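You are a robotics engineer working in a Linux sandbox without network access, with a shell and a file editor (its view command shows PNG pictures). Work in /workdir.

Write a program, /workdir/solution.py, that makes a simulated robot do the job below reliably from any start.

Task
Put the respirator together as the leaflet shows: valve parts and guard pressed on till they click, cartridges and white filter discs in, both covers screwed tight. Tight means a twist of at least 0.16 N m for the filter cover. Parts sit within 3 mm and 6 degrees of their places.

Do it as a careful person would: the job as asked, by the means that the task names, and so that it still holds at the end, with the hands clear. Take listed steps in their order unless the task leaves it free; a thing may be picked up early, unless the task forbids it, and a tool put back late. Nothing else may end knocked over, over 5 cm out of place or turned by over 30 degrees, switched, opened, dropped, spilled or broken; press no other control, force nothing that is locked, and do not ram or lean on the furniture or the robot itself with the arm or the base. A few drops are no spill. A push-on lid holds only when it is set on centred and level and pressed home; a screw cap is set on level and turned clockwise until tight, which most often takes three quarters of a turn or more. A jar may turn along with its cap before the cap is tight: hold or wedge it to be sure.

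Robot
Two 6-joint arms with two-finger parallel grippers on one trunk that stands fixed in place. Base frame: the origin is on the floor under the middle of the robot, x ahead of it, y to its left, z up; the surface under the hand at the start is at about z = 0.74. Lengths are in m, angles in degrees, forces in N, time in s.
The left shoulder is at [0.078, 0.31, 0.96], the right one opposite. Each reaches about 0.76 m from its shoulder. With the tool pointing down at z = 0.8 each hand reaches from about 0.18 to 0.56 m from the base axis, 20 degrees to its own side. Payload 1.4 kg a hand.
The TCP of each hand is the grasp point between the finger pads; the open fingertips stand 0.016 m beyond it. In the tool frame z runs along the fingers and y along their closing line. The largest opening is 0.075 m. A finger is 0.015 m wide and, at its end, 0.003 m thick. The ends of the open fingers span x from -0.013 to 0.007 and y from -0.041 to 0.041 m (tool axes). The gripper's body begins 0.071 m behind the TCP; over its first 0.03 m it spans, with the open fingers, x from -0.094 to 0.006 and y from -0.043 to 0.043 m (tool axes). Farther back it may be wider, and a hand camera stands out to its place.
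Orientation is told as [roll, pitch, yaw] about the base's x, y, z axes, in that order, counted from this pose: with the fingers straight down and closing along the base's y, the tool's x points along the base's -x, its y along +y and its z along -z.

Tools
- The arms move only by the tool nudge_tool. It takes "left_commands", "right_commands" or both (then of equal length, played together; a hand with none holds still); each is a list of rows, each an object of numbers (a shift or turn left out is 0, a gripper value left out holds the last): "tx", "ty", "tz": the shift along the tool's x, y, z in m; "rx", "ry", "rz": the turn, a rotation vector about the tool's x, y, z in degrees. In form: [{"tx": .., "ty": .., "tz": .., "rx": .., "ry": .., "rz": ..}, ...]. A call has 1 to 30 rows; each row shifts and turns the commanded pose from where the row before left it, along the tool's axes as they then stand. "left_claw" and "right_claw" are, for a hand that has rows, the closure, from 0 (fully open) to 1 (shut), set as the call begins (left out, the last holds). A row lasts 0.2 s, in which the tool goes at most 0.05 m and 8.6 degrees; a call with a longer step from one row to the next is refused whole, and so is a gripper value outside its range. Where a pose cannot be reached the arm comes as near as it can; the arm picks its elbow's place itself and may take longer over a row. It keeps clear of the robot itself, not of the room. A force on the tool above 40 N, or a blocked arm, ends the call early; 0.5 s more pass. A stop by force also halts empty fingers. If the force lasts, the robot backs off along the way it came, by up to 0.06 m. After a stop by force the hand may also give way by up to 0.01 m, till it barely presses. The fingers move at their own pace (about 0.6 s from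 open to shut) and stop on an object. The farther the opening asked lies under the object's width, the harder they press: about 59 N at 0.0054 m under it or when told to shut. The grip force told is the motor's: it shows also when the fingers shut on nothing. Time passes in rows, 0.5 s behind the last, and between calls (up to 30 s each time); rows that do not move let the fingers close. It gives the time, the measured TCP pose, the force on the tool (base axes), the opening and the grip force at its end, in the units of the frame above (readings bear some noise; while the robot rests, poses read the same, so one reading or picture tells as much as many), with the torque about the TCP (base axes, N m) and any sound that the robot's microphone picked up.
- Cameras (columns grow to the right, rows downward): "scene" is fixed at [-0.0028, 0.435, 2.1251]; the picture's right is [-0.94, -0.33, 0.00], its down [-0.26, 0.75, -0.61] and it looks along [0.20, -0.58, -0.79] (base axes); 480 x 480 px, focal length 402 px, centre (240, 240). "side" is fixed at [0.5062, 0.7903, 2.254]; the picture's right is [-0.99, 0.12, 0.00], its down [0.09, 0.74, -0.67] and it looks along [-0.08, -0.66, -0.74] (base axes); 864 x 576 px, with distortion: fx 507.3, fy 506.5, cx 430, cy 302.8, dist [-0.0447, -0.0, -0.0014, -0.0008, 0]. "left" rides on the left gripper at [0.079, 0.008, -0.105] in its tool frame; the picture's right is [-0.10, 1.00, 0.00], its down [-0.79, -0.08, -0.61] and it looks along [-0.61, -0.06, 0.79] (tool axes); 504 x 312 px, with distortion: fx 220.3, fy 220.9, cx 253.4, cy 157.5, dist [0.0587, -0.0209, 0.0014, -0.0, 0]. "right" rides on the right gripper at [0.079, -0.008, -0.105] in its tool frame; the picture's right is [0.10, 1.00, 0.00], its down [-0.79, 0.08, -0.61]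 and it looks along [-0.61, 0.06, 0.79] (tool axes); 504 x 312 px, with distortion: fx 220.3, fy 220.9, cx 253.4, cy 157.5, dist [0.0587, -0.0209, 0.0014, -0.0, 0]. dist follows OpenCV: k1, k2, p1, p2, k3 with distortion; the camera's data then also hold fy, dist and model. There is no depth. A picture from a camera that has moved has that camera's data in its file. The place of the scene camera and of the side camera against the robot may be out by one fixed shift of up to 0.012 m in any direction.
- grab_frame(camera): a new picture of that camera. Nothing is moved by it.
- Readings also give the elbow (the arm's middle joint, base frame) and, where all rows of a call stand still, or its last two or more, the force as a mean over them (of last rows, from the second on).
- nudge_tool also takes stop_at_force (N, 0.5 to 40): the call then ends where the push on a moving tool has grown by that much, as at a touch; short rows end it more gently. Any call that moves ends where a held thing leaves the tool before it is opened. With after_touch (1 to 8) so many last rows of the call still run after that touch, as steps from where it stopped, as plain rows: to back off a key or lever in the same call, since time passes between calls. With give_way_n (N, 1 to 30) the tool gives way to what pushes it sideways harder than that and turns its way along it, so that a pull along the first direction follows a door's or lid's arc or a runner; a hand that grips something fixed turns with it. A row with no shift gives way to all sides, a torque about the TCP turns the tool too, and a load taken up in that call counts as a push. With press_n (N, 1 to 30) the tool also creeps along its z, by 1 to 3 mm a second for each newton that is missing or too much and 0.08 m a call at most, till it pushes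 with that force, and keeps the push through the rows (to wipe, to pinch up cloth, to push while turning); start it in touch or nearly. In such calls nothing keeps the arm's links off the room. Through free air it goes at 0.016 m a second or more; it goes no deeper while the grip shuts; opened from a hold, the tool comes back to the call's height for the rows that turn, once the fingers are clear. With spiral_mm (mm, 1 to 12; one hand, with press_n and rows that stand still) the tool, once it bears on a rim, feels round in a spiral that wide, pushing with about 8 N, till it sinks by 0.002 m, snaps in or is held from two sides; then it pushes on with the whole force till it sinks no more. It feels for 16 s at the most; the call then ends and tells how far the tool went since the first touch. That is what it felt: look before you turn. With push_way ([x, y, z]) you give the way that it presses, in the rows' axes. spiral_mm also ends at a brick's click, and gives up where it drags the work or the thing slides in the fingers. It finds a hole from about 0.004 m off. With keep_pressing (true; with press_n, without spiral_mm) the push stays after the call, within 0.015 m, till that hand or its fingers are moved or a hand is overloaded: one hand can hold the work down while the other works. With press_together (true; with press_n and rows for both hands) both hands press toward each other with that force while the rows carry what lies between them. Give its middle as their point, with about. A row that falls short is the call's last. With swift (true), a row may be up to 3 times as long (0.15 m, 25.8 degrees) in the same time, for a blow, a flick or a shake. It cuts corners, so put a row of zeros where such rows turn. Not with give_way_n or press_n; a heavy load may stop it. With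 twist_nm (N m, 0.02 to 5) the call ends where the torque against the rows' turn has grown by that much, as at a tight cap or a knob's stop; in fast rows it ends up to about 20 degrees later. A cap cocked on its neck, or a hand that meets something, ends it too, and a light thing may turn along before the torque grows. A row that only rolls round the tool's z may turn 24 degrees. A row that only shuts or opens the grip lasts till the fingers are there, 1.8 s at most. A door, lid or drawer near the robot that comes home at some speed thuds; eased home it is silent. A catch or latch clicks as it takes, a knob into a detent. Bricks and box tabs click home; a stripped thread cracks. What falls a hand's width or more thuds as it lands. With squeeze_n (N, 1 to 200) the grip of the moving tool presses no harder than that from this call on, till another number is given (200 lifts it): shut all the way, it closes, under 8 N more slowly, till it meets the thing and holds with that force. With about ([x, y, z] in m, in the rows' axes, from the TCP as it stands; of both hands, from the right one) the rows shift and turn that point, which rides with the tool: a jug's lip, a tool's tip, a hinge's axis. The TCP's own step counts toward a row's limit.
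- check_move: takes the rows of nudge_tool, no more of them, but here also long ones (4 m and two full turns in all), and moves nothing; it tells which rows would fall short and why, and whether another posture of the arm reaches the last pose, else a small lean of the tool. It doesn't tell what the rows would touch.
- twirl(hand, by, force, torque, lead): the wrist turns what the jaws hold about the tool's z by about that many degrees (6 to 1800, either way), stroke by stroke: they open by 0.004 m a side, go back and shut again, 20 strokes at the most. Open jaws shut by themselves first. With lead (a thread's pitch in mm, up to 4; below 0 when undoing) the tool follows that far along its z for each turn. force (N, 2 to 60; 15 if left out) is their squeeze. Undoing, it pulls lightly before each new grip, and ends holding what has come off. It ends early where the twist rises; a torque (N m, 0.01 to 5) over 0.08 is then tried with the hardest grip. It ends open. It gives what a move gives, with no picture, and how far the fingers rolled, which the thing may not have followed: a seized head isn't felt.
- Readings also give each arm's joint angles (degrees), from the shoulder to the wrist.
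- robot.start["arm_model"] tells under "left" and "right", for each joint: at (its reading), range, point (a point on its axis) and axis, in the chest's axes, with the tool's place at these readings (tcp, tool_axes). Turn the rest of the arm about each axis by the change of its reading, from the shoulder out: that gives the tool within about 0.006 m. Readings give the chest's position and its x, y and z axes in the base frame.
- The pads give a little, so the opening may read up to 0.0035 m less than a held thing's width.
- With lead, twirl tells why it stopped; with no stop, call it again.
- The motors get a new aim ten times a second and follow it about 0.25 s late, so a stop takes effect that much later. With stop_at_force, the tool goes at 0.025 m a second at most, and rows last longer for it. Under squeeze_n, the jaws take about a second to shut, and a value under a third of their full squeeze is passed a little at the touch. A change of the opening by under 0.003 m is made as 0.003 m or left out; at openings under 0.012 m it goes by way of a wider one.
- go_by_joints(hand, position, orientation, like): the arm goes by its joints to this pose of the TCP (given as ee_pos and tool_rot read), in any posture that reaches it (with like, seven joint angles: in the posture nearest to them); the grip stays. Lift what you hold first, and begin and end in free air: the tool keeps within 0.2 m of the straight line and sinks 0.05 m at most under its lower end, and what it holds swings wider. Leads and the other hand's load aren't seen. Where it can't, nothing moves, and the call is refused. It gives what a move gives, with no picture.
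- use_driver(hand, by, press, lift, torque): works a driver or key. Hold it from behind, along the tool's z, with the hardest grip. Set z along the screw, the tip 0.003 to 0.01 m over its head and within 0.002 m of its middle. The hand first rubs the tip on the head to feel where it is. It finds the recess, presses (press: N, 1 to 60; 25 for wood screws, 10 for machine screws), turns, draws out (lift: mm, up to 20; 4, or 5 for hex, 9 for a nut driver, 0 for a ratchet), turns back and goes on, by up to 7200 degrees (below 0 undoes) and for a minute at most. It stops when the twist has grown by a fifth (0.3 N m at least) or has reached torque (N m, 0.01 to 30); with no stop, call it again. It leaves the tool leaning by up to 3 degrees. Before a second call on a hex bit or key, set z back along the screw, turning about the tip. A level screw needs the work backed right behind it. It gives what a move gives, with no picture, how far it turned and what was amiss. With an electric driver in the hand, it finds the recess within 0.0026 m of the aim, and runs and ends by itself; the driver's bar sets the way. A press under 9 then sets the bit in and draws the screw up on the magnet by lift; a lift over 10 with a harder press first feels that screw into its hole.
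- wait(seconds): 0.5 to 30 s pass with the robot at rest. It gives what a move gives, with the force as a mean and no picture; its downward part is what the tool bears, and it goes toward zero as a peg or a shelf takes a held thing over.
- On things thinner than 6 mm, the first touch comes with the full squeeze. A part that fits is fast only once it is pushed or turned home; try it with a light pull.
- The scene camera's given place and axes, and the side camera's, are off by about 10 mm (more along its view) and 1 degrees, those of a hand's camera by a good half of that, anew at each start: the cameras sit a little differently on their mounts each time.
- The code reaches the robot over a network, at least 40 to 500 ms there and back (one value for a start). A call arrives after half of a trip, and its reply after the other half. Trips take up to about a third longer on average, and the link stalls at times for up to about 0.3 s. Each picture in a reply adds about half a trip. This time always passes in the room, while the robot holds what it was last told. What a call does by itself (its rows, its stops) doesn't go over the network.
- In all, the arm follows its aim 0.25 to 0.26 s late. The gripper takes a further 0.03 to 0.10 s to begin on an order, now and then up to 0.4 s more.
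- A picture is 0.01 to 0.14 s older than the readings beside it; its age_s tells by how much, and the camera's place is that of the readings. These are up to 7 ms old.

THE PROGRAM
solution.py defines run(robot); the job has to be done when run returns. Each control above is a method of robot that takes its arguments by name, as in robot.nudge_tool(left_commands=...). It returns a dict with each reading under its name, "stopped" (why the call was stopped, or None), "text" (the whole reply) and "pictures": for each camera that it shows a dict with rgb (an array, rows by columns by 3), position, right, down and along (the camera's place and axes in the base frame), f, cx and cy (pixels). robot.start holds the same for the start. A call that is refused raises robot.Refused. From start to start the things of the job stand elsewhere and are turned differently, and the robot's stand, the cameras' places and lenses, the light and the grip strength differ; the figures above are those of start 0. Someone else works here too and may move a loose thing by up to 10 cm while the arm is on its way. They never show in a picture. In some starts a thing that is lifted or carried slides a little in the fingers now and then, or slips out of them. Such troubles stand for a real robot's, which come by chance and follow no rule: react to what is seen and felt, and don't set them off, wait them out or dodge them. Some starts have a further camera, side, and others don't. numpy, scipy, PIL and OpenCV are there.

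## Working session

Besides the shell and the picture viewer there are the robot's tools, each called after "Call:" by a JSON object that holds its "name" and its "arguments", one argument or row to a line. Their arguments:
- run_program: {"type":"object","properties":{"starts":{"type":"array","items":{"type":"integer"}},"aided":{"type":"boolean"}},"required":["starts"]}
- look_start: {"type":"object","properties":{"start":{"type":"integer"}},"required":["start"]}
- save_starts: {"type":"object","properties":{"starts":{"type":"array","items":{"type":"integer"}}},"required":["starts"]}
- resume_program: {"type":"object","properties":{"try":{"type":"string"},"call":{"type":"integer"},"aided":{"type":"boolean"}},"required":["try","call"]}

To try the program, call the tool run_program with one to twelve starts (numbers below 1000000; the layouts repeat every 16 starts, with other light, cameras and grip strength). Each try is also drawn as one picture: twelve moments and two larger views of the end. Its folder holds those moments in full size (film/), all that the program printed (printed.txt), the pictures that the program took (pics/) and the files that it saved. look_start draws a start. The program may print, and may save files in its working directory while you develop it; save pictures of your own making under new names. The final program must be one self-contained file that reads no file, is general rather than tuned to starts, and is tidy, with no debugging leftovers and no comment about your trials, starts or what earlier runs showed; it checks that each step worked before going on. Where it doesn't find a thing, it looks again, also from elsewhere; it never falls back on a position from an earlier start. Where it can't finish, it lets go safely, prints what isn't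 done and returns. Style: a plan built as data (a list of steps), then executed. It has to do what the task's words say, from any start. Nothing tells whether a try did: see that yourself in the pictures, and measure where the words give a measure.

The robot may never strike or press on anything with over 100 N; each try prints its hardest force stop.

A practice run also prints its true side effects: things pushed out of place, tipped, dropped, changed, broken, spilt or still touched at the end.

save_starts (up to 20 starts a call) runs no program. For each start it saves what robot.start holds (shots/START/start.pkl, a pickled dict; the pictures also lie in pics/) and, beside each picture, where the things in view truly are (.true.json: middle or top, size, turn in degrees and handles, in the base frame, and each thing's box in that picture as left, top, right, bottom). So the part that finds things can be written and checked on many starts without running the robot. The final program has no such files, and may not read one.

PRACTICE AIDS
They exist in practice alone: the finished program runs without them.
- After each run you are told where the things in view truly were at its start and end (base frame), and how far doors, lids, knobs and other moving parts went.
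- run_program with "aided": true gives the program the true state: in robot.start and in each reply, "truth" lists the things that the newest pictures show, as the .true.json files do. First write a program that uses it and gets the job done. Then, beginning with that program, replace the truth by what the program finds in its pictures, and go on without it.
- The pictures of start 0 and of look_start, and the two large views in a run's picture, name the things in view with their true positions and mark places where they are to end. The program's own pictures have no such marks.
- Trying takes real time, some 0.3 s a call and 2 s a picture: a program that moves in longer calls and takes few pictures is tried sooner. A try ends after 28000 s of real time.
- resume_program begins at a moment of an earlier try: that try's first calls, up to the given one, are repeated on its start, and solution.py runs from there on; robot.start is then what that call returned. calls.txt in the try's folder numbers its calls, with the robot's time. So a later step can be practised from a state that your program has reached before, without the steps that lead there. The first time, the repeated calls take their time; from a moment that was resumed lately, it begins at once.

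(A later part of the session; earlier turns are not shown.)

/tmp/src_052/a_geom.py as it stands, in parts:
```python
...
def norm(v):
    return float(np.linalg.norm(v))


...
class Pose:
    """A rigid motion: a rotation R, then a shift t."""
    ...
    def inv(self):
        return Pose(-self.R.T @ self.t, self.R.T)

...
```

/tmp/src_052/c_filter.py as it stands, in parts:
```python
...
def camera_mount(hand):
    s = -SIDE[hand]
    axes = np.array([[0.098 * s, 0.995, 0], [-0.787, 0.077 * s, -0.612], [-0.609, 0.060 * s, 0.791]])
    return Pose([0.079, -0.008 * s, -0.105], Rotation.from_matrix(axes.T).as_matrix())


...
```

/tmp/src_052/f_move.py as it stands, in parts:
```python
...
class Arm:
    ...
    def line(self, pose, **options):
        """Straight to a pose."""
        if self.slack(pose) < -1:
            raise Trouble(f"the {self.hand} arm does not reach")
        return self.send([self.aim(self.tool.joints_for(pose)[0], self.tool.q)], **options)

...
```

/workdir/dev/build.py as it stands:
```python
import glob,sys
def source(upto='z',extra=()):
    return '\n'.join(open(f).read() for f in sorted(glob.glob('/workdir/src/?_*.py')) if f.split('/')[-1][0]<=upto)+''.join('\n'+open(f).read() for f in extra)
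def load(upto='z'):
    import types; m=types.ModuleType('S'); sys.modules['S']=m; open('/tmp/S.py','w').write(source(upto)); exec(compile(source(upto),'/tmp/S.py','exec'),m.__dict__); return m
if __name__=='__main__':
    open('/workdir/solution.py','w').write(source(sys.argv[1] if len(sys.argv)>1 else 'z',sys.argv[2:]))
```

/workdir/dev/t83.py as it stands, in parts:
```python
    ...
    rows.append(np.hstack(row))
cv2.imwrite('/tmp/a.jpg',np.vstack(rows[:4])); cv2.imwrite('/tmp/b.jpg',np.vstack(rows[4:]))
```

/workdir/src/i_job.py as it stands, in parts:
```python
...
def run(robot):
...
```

Call:
{"name": "run_program", "arguments": {
  "starts": [80,81,82,83,88,89,90,91,92,93,94,95]
}}

```text
start 80: the program ran to its end; ended at 2004 s after 1487 calls; force stops 0; side effects: none; picture: runs/052_start80/film.png
truly, at the start (base frame, m): respirator facepiece middle [0.518, -0.086, 0.787], turned -74.0 degrees; filter cartridge middle [0.483, 0.104, 0.761], turned 92.0 degrees; white filter disc middle [0.404, 0.205, 0.758], turned -86.0 degrees; filter cartridge middle [0.478, -0.238, 0.761], turned 108.0 degrees; white filter disc middle [0.439, -0.324, 0.758], turned -86.0 degrees; valve seat middle [0.37, -0.017, 0.76], turned -7.0 degrees; orange valve disc middle [0.396, -0.067, 0.754], turned 139.0 degrees; valve guard middle [0.37, -0.134, 0.765], turned -101.0 degrees; blue valve disc middle [0.551, 0.184, 0.754], turned 152.0 degrees; filter cover middle [0.531, 0.277, 0.765], turned 25.0 degrees; blue valve disc middle [0.34, -0.271, 0.754], turned 131.0 degrees; filter cover middle [0.595, -0.289, 0.765], turned -137.0 degrees; respirator board middle [0.471, -0.056, 0.748], turned -86.0 degrees
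truly, at the end (base frame, m): respirator facepiece middle [0.387, -0.067, 0.787], turned -94.0 degrees; white filter disc middle [0.401, -0.02, 0.843], turned -135.0 degrees; filter cartridge middle [0.393, -0.116, 0.827], turned 108.0 degrees; white filter disc middle [0.394, -0.115, 0.843], turned -74.0 degrees; valve seat middle [0.335, -0.063, 0.811], turned -43.0 degrees; orange valve disc middle [0.335, -0.063, 0.821], turned 112.0 degrees; valve guard middle [0.335, -0.063, 0.815], turned -122.0 degrees; blue valve disc middle [0.4, -0.02, 0.808], turned 101.0 degrees; filter cover middle [0.4, -0.02, 0.834], turned -36.0 degrees; blue valve disc middle [0.394, -0.116, 0.808], turned 132.0 degrees; filter cover middle [0.394, -0.116, 0.834], turned -130.0 degrees
put the other cartridge in: the cartridge has moved
The respirator is put together.

start 81: the program ran to its end; ended at 2444 s after 1726 calls; force stops 0; side effects: none; picture: runs/052_start81/film.png
truly, at the start (base frame, m): respirator facepiece middle [0.472, -0.148, 0.787], turned -88.0 degrees; filter cartridge middle [0.262, -0.056, 0.759], turned 175.0 degrees; white filter disc middle [0.364, 0.114, 0.758], turned -88.0 degrees; filter cartridge middle [0.265, -0.252, 0.759], turned 141.0 degrees; white filter disc middle [0.383, -0.416, 0.758], turned -88.0 degrees; valve seat middle [0.337, -0.051, 0.76], turned -16.0 degrees; orange valve disc middle [0.323, -0.153, 0.754], turned -88.0 degrees; valve guard middle [0.346, -0.217, 0.765], turned 89.0 degrees; blue valve disc middle [0.574, -0.023, 0.752], turned 136.0 degrees; filter cover middle [0.5, 0.193, 0.763], turned 21.0 degrees; blue valve disc middle [0.277, -0.356, 0.753], turned -142.0 degrees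; filter cover middle [0.592, -0.428, 0.763], turned -96.0 degrees; respirator board middle [0.423, -0.15, 0.748], turned -88.0 degrees; respirator leaflet middle [0.707, -0.15, 0.873], turned -90.0 degrees
truly, at the end (base frame, m): respirator facepiece middle [0.404, -0.012, 0.787], turned -118.0 degrees; filter cartridge middle [0.435, 0.026, 0.827], turned -156.0 degrees; white filter disc middle [0.436, 0.025, 0.843], turned -113.0 degrees; filter cartridge middle [0.391, -0.059, 0.827], turned 61.0 degrees; white filter disc middle [0.389, -0.06, 0.843], turned -65.0 degrees; valve seat middle [0.358, 0.012, 0.811], turned -64.0 degrees; orange valve disc middle [0.358, 0.012, 0.821], turned -125.0 degrees; valve guard middle [0.358, 0.012, 0.815], turned 67.0 degrees; blue valve disc middle [0.435, 0.025, 0.808], turned 76.0 degrees; filter cover middle [0.435, 0.025, 0.834], turned -34.0 degrees; blue valve disc middle [0.391, -0.06, 0.808], turned 129.0 degrees; filter cover middle [0.391, -0.06, 0.834], turned -90.0 degrees; respirator board middle [0.423, -0.15, 0.748], turned -88.0 degrees
The respirator is put together.

start 82: the program ran to its end; ended at 7874 s after 4427 calls; force stops 0; side effects: none; picture: runs/052_start82/film.png
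truly, at the start (base frame, m): respirator facepiece middle [0.519, -0.15, 0.787], turned -90.0 degrees; filter cartridge middle [0.3, 0.007, 0.758], turned 91.0 degrees; white filter disc middle [0.42, 0.115, 0.758], turned -90.0 degrees; filter cartridge middle [0.469, -0.299, 0.761], turned -60.0 degrees; white filter disc middle [0.42, -0.415, 0.758], turned -90.0 degrees; valve seat middle [0.412, -0.051, 0.759], turned -65.0 degrees; orange valve disc middle [0.382, -0.128, 0.754], turned -32.0 degrees; valve guard middle [0.397, -0.208, 0.765], turned 14.0 degrees; blue valve disc middle [0.308, -0.132, 0.75], turned 64.0 degrees; filter cover middle [0.573, 0.13, 0.765], turned 98.0 degrees; blue valve disc middle [0.62, -0.38, 0.754], turned -85.0 degrees; filter cover middle [0.334, -0.298, 0.765], turned 157.0 degrees; respirator board middle [0.47, -0.15, 0.748], turned -90.0 degrees
truly, at the end (base frame, m): respirator facepiece middle [0.442, -0.017, 0.787], turned 88.0 degrees; filter cartridge middle [0.299, 0.007, 0.758], turned 91.0 degrees; white filter disc middle [0.42, 0.115, 0.758], turned -90.0 degrees; filter cartridge middle [0.43, -0.065, 0.827], turned -27.0 degrees; white filter disc middle [0.42, -0.415, 0.758], turned -90.0 degrees; valve seat middle [0.494, -0.019, 0.811], turned 98.0 degrees; orange valve disc middle [0.494, -0.019, 0.821], turned 138.0 degrees; valve guard middle [0.494, -0.019, 0.815], turned -163.0 degrees; blue valve disc middle [0.434, 0.031, 0.808], turned 91.0 degrees; filter cover middle [0.573, 0.13, 0.765], turned 98.0 degrees; blue valve disc middle [0.431, -0.065, 0.808], turned -40.0 degrees; filter cover middle [0.334, -0.298, 0.765], turned 157.0 degrees; respirator board middle [0.47, -0.15,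 0.748], turned -90.0 degrees
find the facepiece and the parts: cannot find the cartridge
put one cartridge in: cannot find the cartridge
put one cartridge in: cannot find the cartridge
put one cartridge in: cannot find the cartridge
put one cartridge in: cannot find the cartridge
put one cartridge in: cannot find the cartridge
put one cartridge in: cannot find the cartridge
put one cartridge in: cannot find the cartridge
put one cartridge in: cannot find the cartridge
put one cartridge in: cannot find the cartridge
put one cartridge in: cannot find the cartridge
put the other cartridge in: cannot find the cartridge
put the other cartridge in: cannot find the cartridge
put the other cartridge in: cannot find the cartridge
put the other cartridge in: the cartridge has moved
put the other cartridge in: cannot find the cartridge
put the other cartridge in: cannot find the cartridge
put the other cartridge in: cannot find the cartridge
put the other cartridge in: cannot find the cartridge
put the other cartridge in: cannot find the cartridge
put the other cartridge in: cannot find the cartridge
put the other cartridge in: cannot find the cartridge
put the other cartridge in: cannot find the cartridge
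Not done: put the other cartridge in; lay a white disc on one cartridge; lay a white disc on the other cartridge; set one cover on; set the other cover on; see that the white discs lie centred under the covers; screw one cover tight; see that the white discs have stayed centred; screw the other cover tight; see that the white discs are still centred

start 83: the program ran to its end; ended at 2965 s after 2295 calls; force stops 0; side effects: none; picture: runs/052_start83/film.png
truly, at the start (base frame, m): respirator facepiece middle [0.469, 0.009, 0.787], turned -88.0 degrees; filter cartridge middle [0.579, 0.31, 0.758], turned 158.0 degrees; white filter disc middle [0.363, 0.271, 0.758], turned -88.0 degrees; filter cartridge middle [0.556, -0.144, 0.761], turned 72.0 degrees; white filter disc middle [0.378, -0.259, 0.758], turned -88.0 degrees; valve seat middle [0.341, 0.052, 0.759], turned -92.0 degrees; orange valve disc middle [0.32, 0.004, 0.754], turned -88.0 degrees; valve guard middle [0.358, -0.068, 0.765], turned 113.0 degrees; blue valve disc middle [0.278, 0.198, 0.754], turned -135.0 degrees; filter cover middle [0.341, 0.361, 0.761], turned -94.0 degrees; blue valve disc middle [0.509, -0.261, 0.754], turned -31.0 degrees; filter cover middle [0.258, -0.084, 0.762], turned 79.0 degrees; respirator board middle [0.42, 0.007, 0.748], turned -88.0 degrees
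truly, at the end (base frame, m): respirator facepiece middle [0.391, 0.007, 0.787], turned -122.0 degrees; filter cartridge middle [0.423, 0.043, 0.827], turned 81.0 degrees; white filter disc middle [0.426, 0.042, 0.843], turned -149.0 degrees; filter cartridge middle [0.373, -0.039, 0.827], turned 57.0 degrees; white filter disc middle [0.377, -0.039, 0.843], turned -94.0 degrees; valve seat middle [0.347, 0.034, 0.812], turned -123.0 degrees; orange valve disc middle [0.347, 0.034, 0.822], turned -111.0 degrees; valve guard middle [0.346, 0.035, 0.815], turned 92.0 degrees; blue valve disc middle [0.374, -0.039, 0.808], turned 161.0 degrees; filter cover middle [0.424, 0.043, 0.834], turned -98.0 degrees; blue valve disc middle [0.424, 0.043, 0.808], turned -22.0 degrees; filter cover middle [0.374, -0.039, 0.834], turned 34.0 degrees
put the other cartridge in: the left arm stopped: stopped in row 7 (left hand): the held thing left the tool; the commanded pose is now the measured one
put the other cartridge in: the cartridge has slipped out
lay a white disc on the other cartridge: the white filter disc lies 1.9 mm off the middle
see that the white discs are still centred: the white filter disc lies 2.7 mm off the middle
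Not done: keep the valve parts clicked in (one was heard to pop)

start 88: the program ran to its end; ended at 3025 s after 2337 calls; force stops 1, the hardest at 40 N; side effects: none; picture: runs/052_start88/film.png
truly, at the start (base frame, m): respirator facepiece middle [0.443, -0.118, 0.787], turned -178.0 degrees; filter cartridge middle [0.52, 0.127, 0.761], turned -48.0 degrees; white filter disc middle [0.37, 0.165, 0.758], turned -90.0 degrees; filter cartridge middle [0.277, -0.37, 0.761], turned 174.0 degrees; white filter disc middle [0.37, -0.365, 0.758], turned -90.0 degrees; valve seat middle [0.325, -0.025, 0.761], turned -90.0 degrees; orange valve disc middle [0.32, -0.1, 0.754], turned -90.0 degrees; valve guard middle [0.325, -0.175, 0.765], turned -90.0 degrees; blue valve disc middle [0.299, -0.243, 0.754], turned 105.0 degrees; filter cover middle [0.534, 0.25, 0.762], turned 47.0 degrees; blue valve disc middle [0.577, -0.078, 0.752], turned 105.0 degrees; filter cover middle [0.566, -0.422, 0.762], turned 96.0 degrees; respirator board middle [0.42, -0.1, 0.748], turned -90.0 degrees
truly, at the end (base frame, m): respirator facepiece middle [0.425, 0.022, 0.787], turned 72.0 degrees; filter cartridge middle [0.429, 0.07, 0.827], turned -96.0 degrees; white filter disc middle [0.429, 0.072, 0.843], turned -113.0 degrees; filter cartridge middle [0.401, -0.02, 0.827], turned -152.0 degrees; white filter disc middle [0.401, -0.019, 0.843], turned -68.0 degrees; valve seat middle [0.474, 0.006, 0.811], turned 145.0 degrees; valve guard middle [0.474, 0.006, 0.815], turned 152.0 degrees; blue valve disc middle [0.4, -0.021, 0.808], turned 49.0 degrees; filter cover middle [0.43, 0.07, 0.834], turned -11.0 degrees; blue valve disc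 middle [0.43, 0.07, 0.808], turned 119.0 degrees; filter cover middle [0.4, -0.021, 0.834], turned -146.0 degrees; respirator board middle [0.42, -0.1, 0.748], turned -90.0 degrees
set the other cover on: the right arm stopped: stopped in row 4 (right hand): the force on the tool passed its limit at 40 N (the readings are from after the stop); the commanded pose is now the measured one
see that the white discs lie centred under the covers: the white filter disc lies 3.3 mm off the middle
screw the other cover tight: the right arm stopped: stopped in row 4 (left hand): the held thing left the tool; the commanded pose is now the measured one
screw the other cover tight: the cover is not surely tight
screw the other cover tight: the facepiece had to be moved for the hands to get at the cover
The respirator is put together.

start 89: the program ran to its end; ended at 2463 s after 1494 calls; force stops 0; side effects: none; picture: runs/052_start89/film.png
truly, at the start (base frame, m): respirator facepiece middle [0.431, -0.092, 0.787], turned -89.0 degrees; filter cartridge middle [0.504, 0.068, 0.761], turned 151.0 degrees; white filter disc middle [0.328, 0.171, 0.758], turned -89.0 degrees; filter cartridge middle [0.244, -0.281, 0.761], turned 140.0 degrees; white filter disc middle [0.338, -0.359, 0.758], turned -89.0 degrees; valve seat middle [0.299, -0.048, 0.759], turned 4.0 degrees; orange valve disc middle [0.283, -0.095, 0.754], turned -89.0 degrees; valve guard middle [0.289, -0.169, 0.765], turned -89.0 degrees; blue valve disc middle [0.391, 0.027, 0.754], turned 73.0 degrees; filter cover middle [0.316, 0.31, 0.757], turned -143.0 degrees; blue valve disc middle [0.195, -0.2, 0.746], turned 128.0 degrees; filter cover middle [0.293, -0.473, 0.757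], turned 118.0 degrees; respirator board middle [0.383, -0.093, 0.748], turned -89.0 degrees; respirator leaflet middle [0.657, -0.117, 0.873], turned -89.0 degrees
truly, at the end (base frame, m): respirator facepiece middle [0.381, -0.079, 0.787], turned -108.0 degrees; filter cartridge middle [0.406, -0.036, 0.827], turned 90.0 degrees; white filter disc middle [0.406, -0.036, 0.843], turned -134.0 degrees; filter cartridge middle [0.375, -0.129, 0.827], turned 162.0 degrees; white filter disc middle [0.377, -0.128, 0.843], turned -80.0 degrees; valve seat middle [0.332, -0.063, 0.811], turned -29.0 degrees; orange valve disc middle [0.332, -0.063, 0.821], turned -130.0 degrees; valve guard middle [0.332, -0.063, 0.815], turned -125.0 degrees; filter cover middle [0.405, -0.037, 0.834], turned 167.0 degrees; blue valve disc middle [0.376, -0.128, 0.808], turned 128.0 degrees; filter cover middle [0.376, -0.128, 0.834], turned 151.0 degrees; respirator board middle [0.383, -0.093, 0.748], turned -89.0 degrees
put one cartridge in: the right arm stopped: right hand out of reach, approached as far as the arm can
The respirator is put together.

start 90: the program ran to its end; ended at 2872 s after 1879 calls; force stops 0; side effects: none; picture: runs/052_start90/film.png
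truly, at the start (base frame, m): respirator facepiece middle [0.539, -0.024, 0.787], turned 73.0 degrees; filter cartridge middle [0.635, 0.17, 0.761], turned 109.0 degrees; white filter disc middle [0.444, 0.217, 0.758], turned -88.0 degrees; filter cartridge middle [0.39, -0.19, 0.761], turned 178.0 degrees; white filter disc middle [0.464, -0.313, 0.758], turned -88.0 degrees; valve seat middle [0.406, 0.025, 0.761], turned -88.0 degrees; orange valve disc middle [0.404, -0.05, 0.754], turned -88.0 degrees; valve guard middle [0.412, -0.125, 0.765], turned -88.0 degrees; blue valve disc middle [0.357, 0.106, 0.754], turned -141.0 degrees; filter cover middle [0.578, 0.296, 0.763], turned 49.0 degrees; blue valve disc middle [0.663, -0.335, 0.754], turned 144.0 degrees; filter cover middle [0.551, -0.223, 0.765], turned -108.0 degrees; respirator board middle [0.504, -0.046, 0.748], turned -88.0 degrees
truly, at the end (base frame, m): respirator facepiece middle [0.419, -0.062, 0.787], turned 69.0 degrees; filter cartridge middle [0.427, -0.014, 0.827], turned 54.0 degrees; white filter disc middle [0.427, -0.014, 0.843], turned -142.0 degrees; filter cartridge middle [0.391, -0.103, 0.827], turned 115.0 degrees; white filter disc middle [0.392, -0.103, 0.843], turned -80.0 degrees; valve seat middle [0.467, -0.081, 0.811], turned -27.0 degrees; orange valve disc middle [0.467, -0.081, 0.821], turned -9.0 degrees; valve guard middle [0.467, -0.081, 0.815], turned -9.0 degrees; blue valve disc middle [0.392, -0.103, 0.808], turned 168.0 degrees; filter cover middle [0.427, -0.013, 0.834], turned -14.0 degrees; filter cover middle [0.392, -0.103, 0.834], turned -112.0 degrees
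press a blue disc onto the pin in the other cup: the blue valve disc does not go into its place
The respirator is put together.

start 91: the program ran to its end; ended at 1951 s after 1631 calls; force stops 0; side effects: none; picture: runs/052_start91/film.png
truly, at the start (base frame, m): respirator facepiece middle [0.456, -0.101, 0.787], turned -94.0 degrees; filter cartridge middle [0.557, 0.041, 0.761], turned 20.0 degrees; white filter disc middle [0.377, 0.171, 0.758], turned -94.0 degrees; filter cartridge middle [0.44, -0.279, 0.761], turned -80.0 degrees; white filter disc middle [0.338, -0.357, 0.758], turned -94.0 degrees; valve seat middle [0.318, -0.015, 0.761], turned -94.0 degrees; orange valve disc middle [0.325, -0.09, 0.754], turned -115.0 degrees; valve guard middle [0.309, -0.145, 0.765], turned -174.0 degrees; blue valve disc middle [0.403, 0.033, 0.754], turned 115.0 degrees; filter cover middle [0.488, 0.237, 0.763], turned 120.0 degrees; blue valve disc middle [0.335, -0.293, 0.754], turned -118.0 degrees; filter cover middle [0.457, -0.371, 0.765], turned -94.0 degrees; respirator board middle [0.407, -0.097, 0.748], turned -94.0 degrees; respirator leaflet middle [0.71, -0.114, 0.873], turned -90.0 degrees
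truly, at the end (base frame, m): respirator facepiece middle [0.373, -0.089, 0.787], turned -94.0 degrees; filter cartridge middle [0.386, -0.042, 0.827], turned -22.0 degrees; white filter disc middle [0.386, -0.042, 0.843], turned -142.0 degrees; filter cartridge middle [0.379, -0.138, 0.827], turned -78.0 degrees; white filter disc middle [0.38, -0.138, 0.843], turned -78.0 degrees; valve seat middle [0.321, -0.086, 0.811], turned -110.0 degrees; orange valve disc middle [0.321, -0.086, 0.821], turned -114.0 degrees; valve guard middle [0.321, -0.086, 0.815], turned -174.0 degrees; filter cover middle [0.386, -0.042, 0.834], turned 59.0 degrees; blue valve disc middle [0.38, -0.138, 0.808], turned -114.0 degrees; filter cover middle [0.38, -0.138, 0.834], turned -79.0 degrees; respirator board middle [0.407, -0.097, 0.748], turned -94.0 degrees
The respirator is put together.

start 92: the program ran to its end; ended at 2218 s after 1705 calls; force stops 0; side effects: none; picture: runs/052_start92/film.png
truly, at the start (base frame, m): respirator facepiece middle [0.594, -0.036, 0.787], turned -58.0 degrees; filter cartridge middle [0.506, 0.128, 0.761], turned 102.0 degrees; white filter disc middle [0.47, 0.215, 0.758], turned -90.0 degrees; filter cartridge middle [0.551, -0.198, 0.761], turned 31.0 degrees; white filter disc middle [0.47, -0.315, 0.758], turned -90.0 degrees; valve seat middle [0.419, -0.022, 0.759], turned 3.0 degrees; orange valve disc middle [0.463, -0.057, 0.754], turned 180.0 degrees; valve guard middle [0.408, -0.133, 0.765], turned -137.0 degrees; blue valve disc middle [0.406, 0.154, 0.754], turned -155.0 degrees; filter cover middle [0.559, 0.248, 0.765], turned 19.0 degrees; blue valve disc middle [0.463, -0.239, 0.754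], turned -26.0 degrees; filter cover middle [0.665, -0.337, 0.765], turned -87.0 degrees; respirator board middle [0.52, -0.05, 0.748], turned -90.0 degrees
truly, at the end (base frame, m): respirator facepiece middle [0.426, -0.047, 0.787], turned -90.0 degrees; filter cartridge middle [0.436, 0.002, 0.827], turned 62.0 degrees; white filter disc middle [0.435, 0.002, 0.843], turned -138.0 degrees; filter cartridge middle [0.436, -0.094, 0.827], turned 28.0 degrees; white filter disc middle [0.435, -0.094, 0.843], turned -80.0 degrees; valve seat middle [0.374, -0.047, 0.811], turned -22.0 degrees; orange valve disc middle [0.374, -0.047, 0.821], turned 143.0 degrees; valve guard middle [0.374, -0.047, 0.815], turned -170.0 degrees; filter cover middle [0.436, 0.001, 0.834], turned -36.0 degrees; blue valve disc middle [0.437, -0.095, 0.808], turned -26.0 degrees; filter cover middle [0.437, -0.095, 0.834], turned -74.0 degrees
put the other cartridge in: the left arm stopped: stopped in row 6 (left hand): the held thing left the tool; the commanded pose is now the measured one
put the other cartridge in: the cartridge has slipped out
The respirator is put together.

start 93: the program ran to its end; ended at 4682 s after 2358 calls; force stops 0; side effects: none; picture: runs/052_start93/film.png
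truly, at the start (base frame, m): respirator facepiece middle [0.518, 0.018, 0.787], turned 106.0 degrees; filter cartridge middle [0.55, 0.179, 0.761], turned -93.0 degrees; white filter disc middle [0.393, 0.28, 0.758], turned -89.0 degrees; filter cartridge middle [0.572, -0.142, 0.761], turned 89.0 degrees; white filter disc middle [0.398, -0.25, 0.758], turned -89.0 degrees; valve seat middle [0.384, 0.089, 0.759], turned -54.0 degrees; orange valve disc middle [0.391, -0.007, 0.754], turned 51.0 degrees; valve guard middle [0.356, -0.083, 0.765], turned 152.0 degrees; blue valve disc middle [0.431, 0.154, 0.754], turned -161.0 degrees; filter cover middle [0.418, 0.409, 0.757], turned -167.0 degrees; blue valve disc middle [0.307, -0.176, 0.754], turned 26.0 degrees; filter cover middle [0.582, -0.256, 0.765], turned 31.0 degrees; respirator board middle [0.445, 0.015, 0.748], turned -89.0 degrees
truly, at the end (base frame, m): respirator facepiece middle [0.385, -0.061, 0.787], turned 98.0 degrees; filter cartridge middle [0.368, -0.014, 0.827], turned -125.0 degrees; white filter disc middle [0.393, 0.28, 0.758], turned -89.0 degrees; filter cartridge middle [0.381, -0.11, 0.827], turned 103.0 degrees; white filter disc middle [0.379, -0.11, 0.843], turned -71.0 degrees; orange valve disc middle [0.437, -0.054, 0.821], turned 41.0 degrees; valve guard middle [0.437, -0.054, 0.815], turned 166.0 degrees; filter cover middle [0.418, 0.409, 0.757], turned -167.0 degrees; blue valve disc middle [0.382, -0.11, 0.808], turned 10.0 degrees; filter cover middle [0.583, -0.256, 0.765], turned 31.0 degrees
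lay a white disc on one cartridge: the right arm stopped: stopped in row 5 (right hand): the held thing left the tool; the commanded pose is now the measured one
lay a white disc on one cartridge: the white filter disc has slipped out
lay a white disc on one cartridge: cannot find the white filter disc
lay a white disc on one cartridge: cannot find the white filter disc
lay a white disc on one cartridge: cannot find the white filter disc
lay a white disc on one cartridge: cannot find the white filter disc
lay a white disc on one cartridge: cannot find the white filter disc
lay a white disc on one cartridge: cannot find the white filter disc
lay a white disc on one cartridge: cannot find the white filter disc
lay a white disc on one cartridge: cannot find the white filter disc
lay a white disc on one cartridge: cannot find the white filter disc
lay a white disc on one cartridge: cannot find the white filter disc
Not done: lay a white disc on one cartridge; lay a white disc on the other cartridge; set one cover on; set the other cover on; see that the white discs lie centred under the covers; screw one cover tight; see that the white discs have stayed centred; screw the other cover tight; see that the white discs are still centred

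start 94: the program ran to its end; ended at 2343 s after 1603 calls; force stops 0; side effects: none; picture: runs/052_start94/film.png
truly, at the start (base frame, m): respirator facepiece middle [0.481, -0.027, 0.787], turned -171.0 degrees; filter cartridge middle [0.266, 0.094, 0.758], turned 89.0 degrees; white filter disc middle [0.389, 0.224, 0.758], turned -93.0 degrees; filter cartridge middle [0.507, -0.193, 0.761], turned -98.0 degrees; white filter disc middle [0.362, -0.306, 0.758], turned -93.0 degrees; valve seat middle [0.334, 0.036, 0.761], turned -93.0 degrees; orange valve disc middle [0.326, -0.038, 0.754], turned -93.0 degrees; valve guard middle [0.311, -0.126, 0.765], turned 162.0 degrees; blue valve disc middle [0.377, -0.221, 0.754], turned 71.0 degrees; filter cover middle [0.48, 0.217, 0.765], turned -58.0 degrees; blue valve disc middle [0.549, -0.282, 0.754], turned 82.0 degrees; filter cover middle [0.301, -0.21, 0.765], turned -111.0 degrees; respirator board middle [0.426, -0.044, 0.748], turned -93.0 degrees; respirator leaflet middle [0.712, -0.12, 0.873], turned -91.0 degrees
truly, at the end (base frame, m): respirator facepiece middle [0.372, -0.061, 0.787], turned 87.0 degrees; filter cartridge middle [0.363, -0.012, 0.827], turned 43.0 degrees; white filter disc middle [0.364, -0.013, 0.843], turned -146.0 degrees; filter cartridge middle [0.359, -0.108, 0.827], turned -98.0 degrees; white filter disc middle [0.359, -0.106, 0.843], turned -80.0 degrees; valve seat middle [0.423, -0.063, 0.811], turned 174.0 degrees; orange valve disc middle [0.423, -0.063, 0.821], turned -166.0 degrees; valve guard middle [0.423, -0.063, 0.815], turned 85.0 degrees; blue valve disc middle [0.364, -0.012, 0.808], turned 87.0 degrees; filter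 cover middle [0.364, -0.012, 0.834], turned -113.0 degrees; blue valve disc middle [0.359, -0.108, 0.808], turned 84.0 degrees; filter cover middle [0.359, -0.108, 0.834], turned -89.0 degrees
lay a white disc on one cartridge: the white filter disc lies 3.2 mm off the middle
The respirator is put together.

start 95: the program ran to its end; ended at 2375 s after 1981 calls; force stops 0; side effects: none; picture: runs/052_start95/film.png
truly, at the start (base frame, m): respirator facepiece middle [0.575, -0.112, 0.787], turned -95.0 degrees; filter cartridge middle [0.462, 0.075, 0.761], turned -74.0 degrees; white filter disc middle [0.476, 0.171, 0.758], turned -91.0 degrees; filter cartridge middle [0.465, -0.246, 0.761], turned 80.0 degrees; white filter disc middle [0.468, -0.359, 0.758], turned -91.0 degrees; valve seat middle [0.405, -0.093, 0.759], turned 110.0 degrees; orange valve disc middle [0.469, -0.108, 0.754], turned 172.0 degrees; valve guard middle [0.452, -0.172, 0.765], turned 159.0 degrees; blue valve disc middle [0.667, 0.198, 0.754], turned -139.0 degrees; filter cover middle [0.564, 0.255, 0.762], turned -164.0 degrees; blue valve disc middle [0.464, -0.432, 0.751], turned -72.0 degrees; filter cover middle [0.62, -0.352, 0.765], turned -34.0 degrees; respirator board middle [0.522, -0.095, 0.748], turned -91.0 degrees
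truly, at the end (base frame, m): respirator facepiece middle [0.444, 0.059, 0.787], turned 77.0 degrees; filter cartridge middle [0.422, 0.014, 0.827], turned 65.0 degrees; white filter disc middle [0.444, 0.107, 0.843], turned -151.0 degrees; filter cartridge middle [0.445, 0.107, 0.827], turned -145.0 degrees; white filter disc middle [0.422, 0.015, 0.843], turned -69.0 degrees; valve seat middle [0.494, 0.046, 0.811], turned -96.0 degrees; orange valve disc middle [0.494, 0.046, 0.821], turned -18.0 degrees; valve guard middle [0.494, 0.046, 0.815], turned -24.0 degrees; blue valve disc middle [0.423, 0.014, 0.808], turned -19.0 degrees; filter cover middle [0.445, 0.108, 0.834], turned 138.0 degrees; blue valve disc middle [0.445, 0.108, 0.808], turned 115.0 degrees; filter cover middle [0.423, 0.014, 0.834], turned 100.0 degrees
see that the white discs lie centred under the covers: the white filter disc lies 3.0 mm off the middle
The respirator is put together.
```

```bash
cd /workdir; ls runs/052_start83; ls runs/052_start83/pics | head -5; ls runs/052_start83/pics | wc -l; head -c 1500 runs/052_start83/calls.txt; echo; grep -n -i "pop\|heard" runs/052_start83/calls.txt | cut -c1-200 | head; cat runs/052_start83/pics/$(ls runs/052_start83/pics | grep json | sed -n 50p) | head -c 900
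```

```text
calls.txt
film
film.png
pics
printed.txt
solution.py
000_left.json
000_left.png
000_right.json
000_right.png
000_scene.json
934
1 0.8 s go_by_joints
2 5.8 s nudge_tool
3 6.7 s go_by_joints
4 9.9 s nudge_tool
5 11.0 s wait
6 11.1 s grab_frame
7 16.9 s nudge_tool
8 18.2 s wait
9 18.3 s grab_frame
10 23.4 s nudge_tool
11 24.6 s wait
12 24.7 s grab_frame
13 29.1 s nudge_tool
14 30.2 s wait
15 30.3 s grab_frame
16 34.4 s nudge_tool
17 35.5 s wait
18 35.6 s grab_frame
19 38.9 s nudge_tool
20 40.0 s wait
21 40.1 s grab_frame
22 43.5 s nudge_tool
23 44.6 s wait
24 44.7 s grab_frame
25 47.8 s nudge_tool
26 51.0 s nudge_tool
27 52.1 s wait
28 52.3 s grab_frame
29 56.4 s nudge_tool
30 57.5 s wait
31 57.6 s grab_frame
32 61.4 s nudge_tool
33 62.5 s wait
34 62.6 s grab_frame
35 65.3 s nudge_tool
36 66.5 s wait
37 66.6 s grab_frame
38 70.2 s nudge_tool
39 71.4 s wait
40 71.5 s grab_frame
41 74.5 s nudge_tool
42 75.6 s wait
43 75.8 s grab_frame
44 79.0 s nudge_tool
45 80.2 s wait
46 80.3 s grab_frame
47 84.5 s nudge_tool
48 89.5 s nudge_tool
49 90.7 s wait
50 90.8 s grab_frame
51 91.5 s check_move
52 95.7 s nudge_tool
53 96.8 s wait
54 96.9 s grab_frame
55 99.1 s nudge_tool
56 100.2 s wait
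57 100.3 s grab_frame
58 102.5 s nudge_tool
59 103.7 s wait
60 103.8 s grab_frame
61 104.8 s go_by_joints
62 105.9 s wait
63 106.0 s grab_frame
64 107.0 s go_by_joints
65 107.9 s go_by_joints
66 109.0 s wait
67 109.1 s grab_frame
68 110.2 s go_by_joints
69 111.3 s wait
70 111.4 s grab_frame
71 112.4 s go_by_joints
72 113.2 s go_by_joints
73 114.1 s go_by_joints
74 114.9 s go_by_joints
75 115.8 s go_by_joints
76 116.6 s go_by_joint
{"position": [0.3325, 0.1139, 0.9609], "right": [0.6626, 0.749, 0.0059], "down": [0.5283, -0.4729, 0.705], "along": [0.5308, -0.4641, -0.7091], "f": 220.3, "cx": 253.4, "cy": 157.5, "fy": 220.9, "dist": [0.0587, -0.0209, 0.0014, -0.0, 0], "model": "radial", "age_s": 0.044}
```

View /workdir/runs/052_start82/film.png

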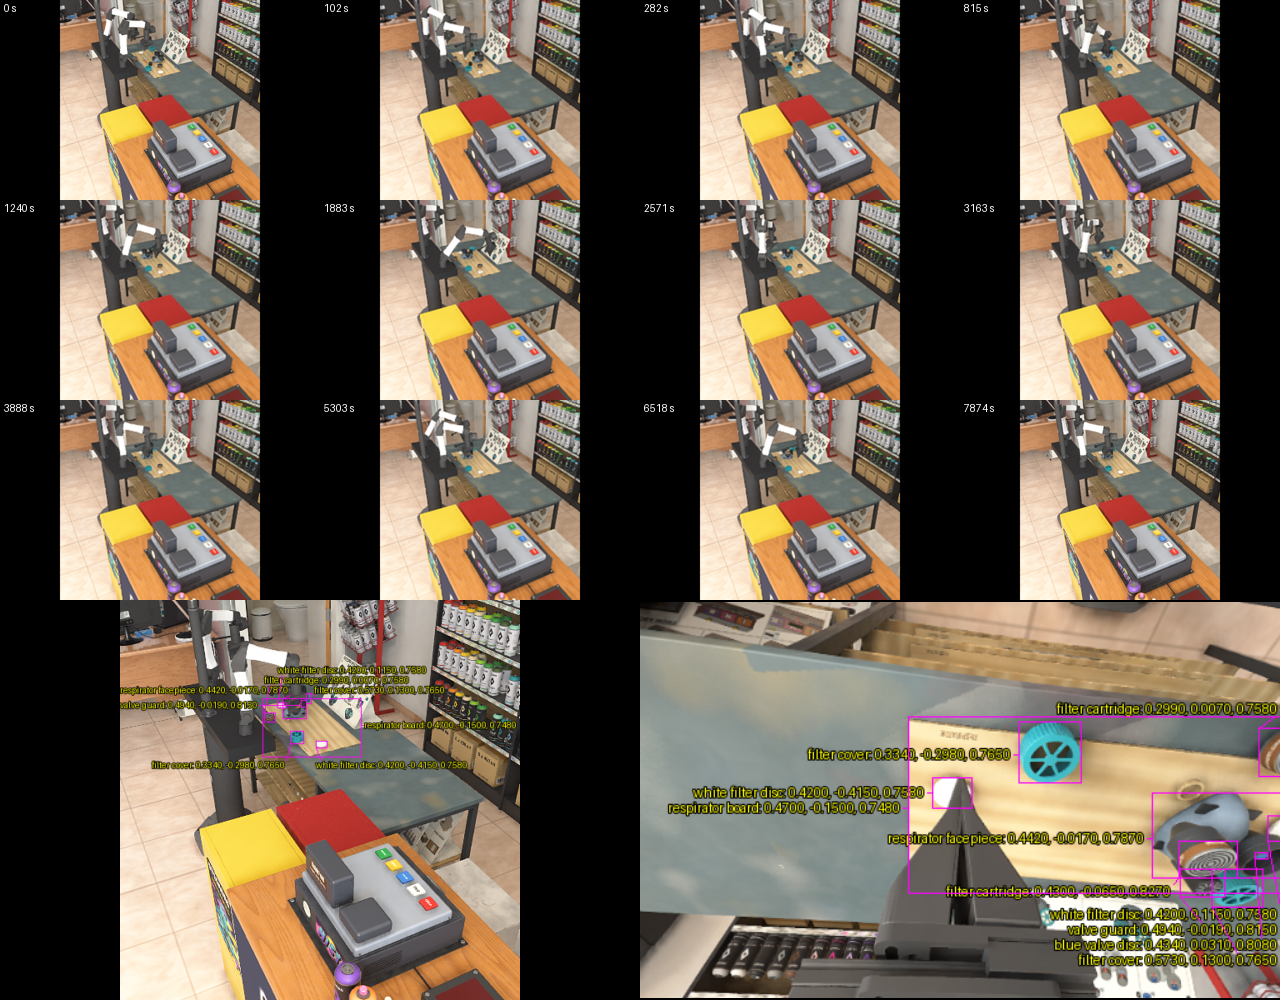

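```bash
cd /workdir && cat dev/replay.py; cat dev/x_six.py; cat dev/res.py; ls dev | tr '\n' ' '
```

```text
"""replay.py run [upto] : re-runs the estimator on a logged try with the present sources; writes /tmp/rp_<run>.txt and .pkl"""
import sys,os,pickle,io; sys.path.insert(0,'/workdir/dev')
import build; S=build.load('z')
src=open('/workdir/dev/hooks.py').read(); src=src[:src.index('_watch=watch')].replace("LOG=open('log.txt','w')","")
exec(src,S.__dict__); H=open('/workdir/dev/hooks.py').read(); exec(H[H.index('def dump_state'):H.index('swap=dict')],S.__dict__); S.note=lambda *a:None; from S import *
def replay(run,upto=10**9,each=None,out=None,since='first'):
    L=pickle.load(open(f'/workdir/runs/{run}/log.pkl','rb')); OPS,ground=pickle.load(open(f'/workdir/runs/{run}/ops.pkl','rb'))
    class R:
        start=L[0][2]; i=1; seen=[]; n=0
        def next(s):
            name,kw,r=L[s.i]; s.i+=1; s.n+='refused' not in r
            if r.get('truth'): s.seen=r['truth']
            return name,r
        def grab_frame(s,camera):
            name,r=s.next(); assert name=='grab_frame'; p=r['pictures'][camera]
            return {'pictures':{camera:{**p,'rgb':cv2.imdecode(np.frombuffer(p['rgb'],np.uint8),1)[...,::-1]}}}
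        def any(s): return s.cur
        def wait(s,seconds):
            if L[s.i][0]=='wait': s.cur=s.next()[1]
            return getattr(s,'cur',s.start)
    rb=R(); sc=Scene(rb); sc.ground=ground; rec=[]; fresh={}
    if run>='031' and (st:=pickle.load(open(f'/workdir/runs/{run}/states.pkl','rb'))[since])['ground'] is not None:
        while since!='first' and rb.n<since:
            nm,r=rb.next()
            if 'time' in r: rb.cur=r; sc.call('any')
        load_state(sc,st)
    OPS=[o for o in OPS if o[1]>rb.i or since=='first']
    def obj(x):
        if isinstance(x,tuple) and x and isinstance(x[0],str) and x[0][0]=='@':
            return {'@part':lambda:sc.parts[x[1]],'@tool':lambda:sc.arms[x[1]].tool,'@arm':lambda:sc.arms[x[1]],'@scene':lambda:sc,'@belief':lambda:sc.belief,'@pose':lambda:Pose(x[1],x[2])}[x[0]]()
        return x
    for name,at,a,k,state,held,who,line in OPS:
        if sum('refused' not in x[2] for x in L[1:at])>=upto+(each is not None): break
        while rb.i<at:
            nm,r=rb.next()
            if 'time' in r: rb.cur=r; sc.call('any')
        if rb.n>upto: break
        a=[obj(x) for x in a]
        for p,st in zip(sc.parts,state):
            was=p.firm; p.site=st[0]; p.firm=st[2] if len(st)>2 else bool(p.site and p.kind!='cover' and fresh.get(p,0)<=0)
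            if run<'031' and p.kind=='white' and p.site and not getattr(p,'pinned',0) and who not in('leave_on','let_go'):
                p.pinned=1; p.restart(Pose([*p.local.t[:2],0.0935]),doubt((0.7,0.7,0.2),0.2) if not os.environ.get('FIRMW') else doubt(0,0),sc.face)
            if os.environ.get('FIRMW') and getattr(p,'pinned',0) and p.site: p.firm=True
        if run<'031' and os.environ.get('CALM') and who=='lower_in' and name=='loosen' and (h:=next(x.held for x in sc.arms.values() if x.held)).against(sc.face)[0].t[2]>{'cover':.082,'white':.097,'cartridge':.08,'guard':.06}.get(h.kind,0): continue
        for h,x in held.items(): sc.arms[h].held=obj(x)
        if name=='restart': fresh[a[0]]=2
        if name=='watch':
            SHARES.clear(); bad=''
            try: S.watch(*a,**k)
            except Trouble as e: bad=' !!'
            for p in fresh: fresh[p]-=1
            txt='#%d %s %s '%(rb.n,who,a[1].hand[0])+' | '.join(describe(sc,p)+' s'+','.join(SHARES.get(p,[])) for p in a[2:]+[q for q in sc.parts if q not in a[2:] and (q is a[1].held or who=='leave_on' and q.site and not q.firm)])+bad
            if out: print(txt,file=out,flush=True)
            if each: each(sc,who,a[1],a[2:]+[q for q in sc.parts if q not in a[2:] and (q is a[1].held or who=='leave_on' and q.site and not q.firm)],bad)
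        else:
            getattr(a[0],name)(*a[1:],**k)
            if name=='look' and out: print('#%d search'%rb.n,' '.join('%s%d/%d'%(p.kind[:2],p.seen,p.missed) for p in sc.parts if not p.site),file=out,flush=True)
    while rb.n<upto<10**9 and rb.i<len(L):
        nm,r=rb.next()
        if 'time' in r: rb.cur=r; sc.call('any')
    return sc
def true_rel(sc,part):
    t=truth_of(sc,part); tf=truth_of(sc,sc.face)
    if t and tf: return rot(-UP*tf['yaw']*DEG)@(np.array(t['centre'])-tf['centre'])+[0,0,0.039-HEIGHT[part.kind]/2]
def biases(run,upto=10**9):
    rows=[]
    def each(sc,who,arm,parts,bad):
        for p in parts:
            if p is not sc.face and p.parent is not None and (tr:=true_rel(sc,p)) is not None and tr[2]<0.105 and tr[2]>0.045:
                rel=p.against(sc.face)[0]; d=sc.face.pose.R@(rel(UP*HEIGHT[p.kind]/2)-UP*HEIGHT[p.kind]/2-tr); b=arm.bearing(p.pose.t)
                if truth_of(sc,sc.face)['tilt']==0: rows.append((p.kind,'held' if p is arm.held else 'on',arm.hand,rot(-UP*b)@d*1000,np.mean(sc.view.found.get(p,np.nan)),np.mean(sc.view.found.get(sc.face,np.nan))))
    replay(run,upto,each,open('/tmp/rp_%s.txt'%run,'w')); pickle.dump(rows,open('/tmp/rp_%s.pkl'%run,'wb')); return rows
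def table(rows):
    for key in dict.fromkeys(r[:3] for r in rows):
        x=[r for r in rows if r[:3]==key]; d=np.array([r[3] for r in x]); print('%-9s %-4s %-5s n%3d  out/side/z'%(*key,len(x)),f1(d.mean(0)),'sd',f1(d.std(0)),'share min %.2f face %.2f'%(np.nanmin([r[4] for r in x]+[1]),np.nanmin([r[5] for r in x]+[1])))
if __name__=='__main__':
    table(biases(sys.argv[1],int(sys.argv[2]) if len(sys.argv)>2 else 10**9))
PLAN=PLAN[:6]
"""res.py run call [extra.py] : builds solution.py so that it resumes this run at this call"""
import sys,os,pickle,base64,zlib; sys.path.insert(0,'/workdir/dev'); os.environ['FIRMW']='1'
RUN,n=sys.argv[1],int(sys.argv[2]); cache=f'/tmp/state_{RUN}_{n}.pkl'
if os.path.exists(f'/workdir/runs/{RUN}/states.pkl'): st=pickle.load(open(f'/workdir/runs/{RUN}/states.pkl','rb'))[n]
elif os.path.exists(cache): st=pickle.load(open(cache,'rb'))
else:
    from replay import *
    sc=replay(RUN,n)
    for p in sc.parts: p.firm=bool(p.site)
    src=open('/workdir/dev/jq.py').read(); exec(src[src.index('def track'):src.index('if __name__')])
    for h,a in sc.arms.items(): a.command=[c for k,_,c,_,_ in track(RUN,h) if k<=n][-1]; a.command_known=True
    st=dump_state(sc); pickle.dump(st,open(cache,'wb')); print([(p.kind,p.site,p.seen) for p in sc.parts])
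import build
open('/workdir/solution.py','w').write(build.source('z',['/workdir/dev/hooks.py']+sys.argv[3:])+'\nRESUME=%r\n'%base64.b85encode(zlib.compress(pickle.dumps(st))))
D.pkl a.png an1.py an2.py ba.py ba1.py ba2.pkl ba2.py bias.py bl.py build.py cal.py cal.sh cal2.sh cam0.py contr.py contr2.py crop.py dl.py dump.py e0.png e1.png e2.png e3.png e4.png e5.png ed.py fg.py fing.pkl fing.py fing2.py hooks.py ikv.py ikv2.py ikv3.py ikv4.py ikv5.py ikv6.py jq.py kfit.py kin.py kin0.py lag.py lg.sh lib0.py m1.py m_left.png m_right.png mk.py mont.py mv.py ov.py p_ik.py rel.py replay.py res.py show.py slips.py t.py t19.py t23.py t31.py t32.py t36.py t37.py t38.py t39.py t40.py t41.py t42.py t43.py t44.py t45.py t46.py t47.py t48.py t49.py t50.py t51.py t52.py t53.py t54.py t55.py t56.py t57.py t58.py t59.py t60.py t61.py t62.py t63.py t64.py t65.py t66.py t67.py t68.py t69.py t70.py t71.py t72.py t73.py t74.py t75.py t76.py t77.py t78.py t79.py t80.py t81.py t82.py t83.py t_det.py t_det2.py t_ekf.py t_face.py t_plan.py t_reach.py t_ring.py t_str.py t_sur.py tg.sh v1.py v2.py v3.py v4.py wh.py wh2.py wh3.py wh4.py x1.py x2.py x3.py x_drop.py x_far.py x_far2.py x_hop.py x_land.py x_play.py x_six.py x_snap.py x_undo.py xlib.py zoom1.py 
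```

```bash
cd /workdir && cat > dev/off.py <<'E'
"""Offline access to the pictures of an unhooked run."""
import sys,glob,json,re; sys.path.insert(0,'/workdir/dev')
import build; S=build.load('z'); from S import *
def pictures(run):
    calls=[l.split() for l in open(f'/workdir/runs/{run}/calls.txt')]
    grabs=[(int(c[0]),float(c[1])) for c in calls if c[3]=='grab_frame']
    fs=[f for f in sorted(glob.glob(f'/workdir/runs/{run}/pics/*.json'),key=lambda f:int(f.split('/')[-1].split('_')[0])) if not f.split('/')[-1].startswith('000')]
    out=[]
    for f,(n,t) in zip(fs,grabs):
        d=json.load(open(f)); hand=f.split('_')[-1][:-5]
        cam=Pose(d['position'],Rotation.from_matrix(np.array([d['right'],d['down'],d['along']]).T).as_matrix())
        out.append(dict(n=n,t=t,hand=hand,tool=cam@camera_mount(hand).inv(),data=d,png=f[:-4]+'png',k=int(f.split('/')[-1].split('_')[0])))
    assert len(fs)==len(grabs),(len(fs),len(grabs))
    return out
def montage(ps,name='/tmp/a.jpg',cols=4,sc=0.75):
    ims=[]
    for p in ps:
        im=cv2.resize(cv2.imread(p['png'])[::-1,::-1],None,fx=sc,fy=sc); cv2.putText(im,'%d #%d %s'%(p['k'],p['n'],p['hand'][0]),(4,16),0,0.55,(0,0,255),2); ims.append(im)
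    ims+=[ims[0]*0]*(-len(ims)%cols); cv2.imwrite(name,np.vstack([np.hstack(ims[i:i+cols]) for i in range(0,len(ims),cols)]))
if __name__=='__main__':
    P=pictures(sys.argv[1])
    if len(sys.argv)>2: montage([P[int(k)-1] for k in sys.argv[2].split(',')],cols=int(sys.argv[3]) if len(sys.argv)>3 else 4,sc=float(sys.argv[4]) if len(sys.argv)>4 else 0.75)
    else:
        last=None; line=[]
        for i,p in enumerate(P):
            t=p['tool'].t; lean=np.degrees(np.arccos(-p['tool'].R[2,2])); key=(p['hand'],t)
            low=t[2]<0.875
            if low and (last is None or last[0]!=p['hand'] or norm((last[1]-t)[:2])>0.03):
                line.append('%d#%d%s(%d,%d,%d)%d'%(p['k'],p['n'],p['hand'][0],*(t*1000),lean)); last=key
        print(' '.join(line))
E
OMP_NUM_THREADS=1 python3 dev/off.py 052_start83
```

```text
72#57l(337,58,825)12 113#92l(417,14,854)12 167#141l(320,10,814)12 200#171l(421,13,864)12 260#227l(359,-61,835)13 296#260l(416,14,863)12 355#316l(477,62,870)10 389#349l(401,54,869)7 416#374r(272,195,819)19 448#405r(404,-53,858)19 496#451r(505,-262,810)19 528#482r(399,45,858)21 614#565r(553,-143,826)13 652#602r(402,-53,870)12 693#641l(584,309,821)13 759#705l(398,54,865)23 796#742r(372,-261,811)12 830#775r(403,-52,866)11 887#830l(359,268,809)10 919#862l(402,52,869)11 1035#975l(336,362,829)10 1086#1025l(401,53,872)7 1131#1069r(250,-85,833)10 1180#1118r(404,-50,872)0 1260#1196r(407,-124,861)75 1264#1200r(407,-93,853)76 1297#1232l(402,49,856)2 1484#1416l(417,126,862)76 1493#1425l(415,95,849)76 1525#1456r(390,-49,857)4 1703#1632r(354,-114,859)75 1707#1636r(367,-85,847)75 1736#1665l(425,50,851)2 1908#1835r(412,39,855)11 1922#1848r(390,-182,790)11 1944#1870l(414,47,870)9 2039#1964r(390,-178,833)14 2092#2017r(411,39,869)12 2167#2091r(370,-125,860)75 2170#2094r(377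,-95,847)75 2191#2115l(414,45,856)2
```

```bash
cd /workdir && OMP_NUM_THREADS=1 python3 - <<'E'
import sys; sys.path.insert(0,'dev')
from off import *
P=pictures('052_start83')
for p in P:
    if 285<p['n']<372: print(p['k'],p['n'],p['hand'],(p['tool'].t*1000).round(),'closing dir %.0f'%np.degrees(np.arctan2(p['tool'].R[1,1],p['tool'].R[0,1])))
montage([p for p in P if 310<p['n']<365][:12],sc=0.62)
E
```

```text
323 286 left [417.  13. 837.] closing dir 51
326 289 left [417.  13. 835.] closing dir 51
330 293 left [417.  13. 834.] closing dir 51
340 302 left [416.  13. 834.] closing dir 51
343 305 left [415.  14. 912.] closing dir 51
348 310 left [475.  63. 915.] closing dir 38
351 313 left [479.  64. 895.] closing dir 38
355 316 left [478.  63. 871.] closing dir 37
358 319 left [477.  63. 867.] closing dir 37
361 322 left [479.  62. 867.] closing dir 37
380 340 left [478.  62. 826.] closing dir 37
383 343 left [477.  62. 824.] closing dir 37
386 346 left [475.  64. 874.] closing dir 37
389 349 left [402.  54. 870.] closing dir 38
392 352 left [401.  53. 833.] closing dir 37
406 365 left [402.  52. 913.] closing dir 37
413 371 right [277. 190. 909.] closing dir 154
```

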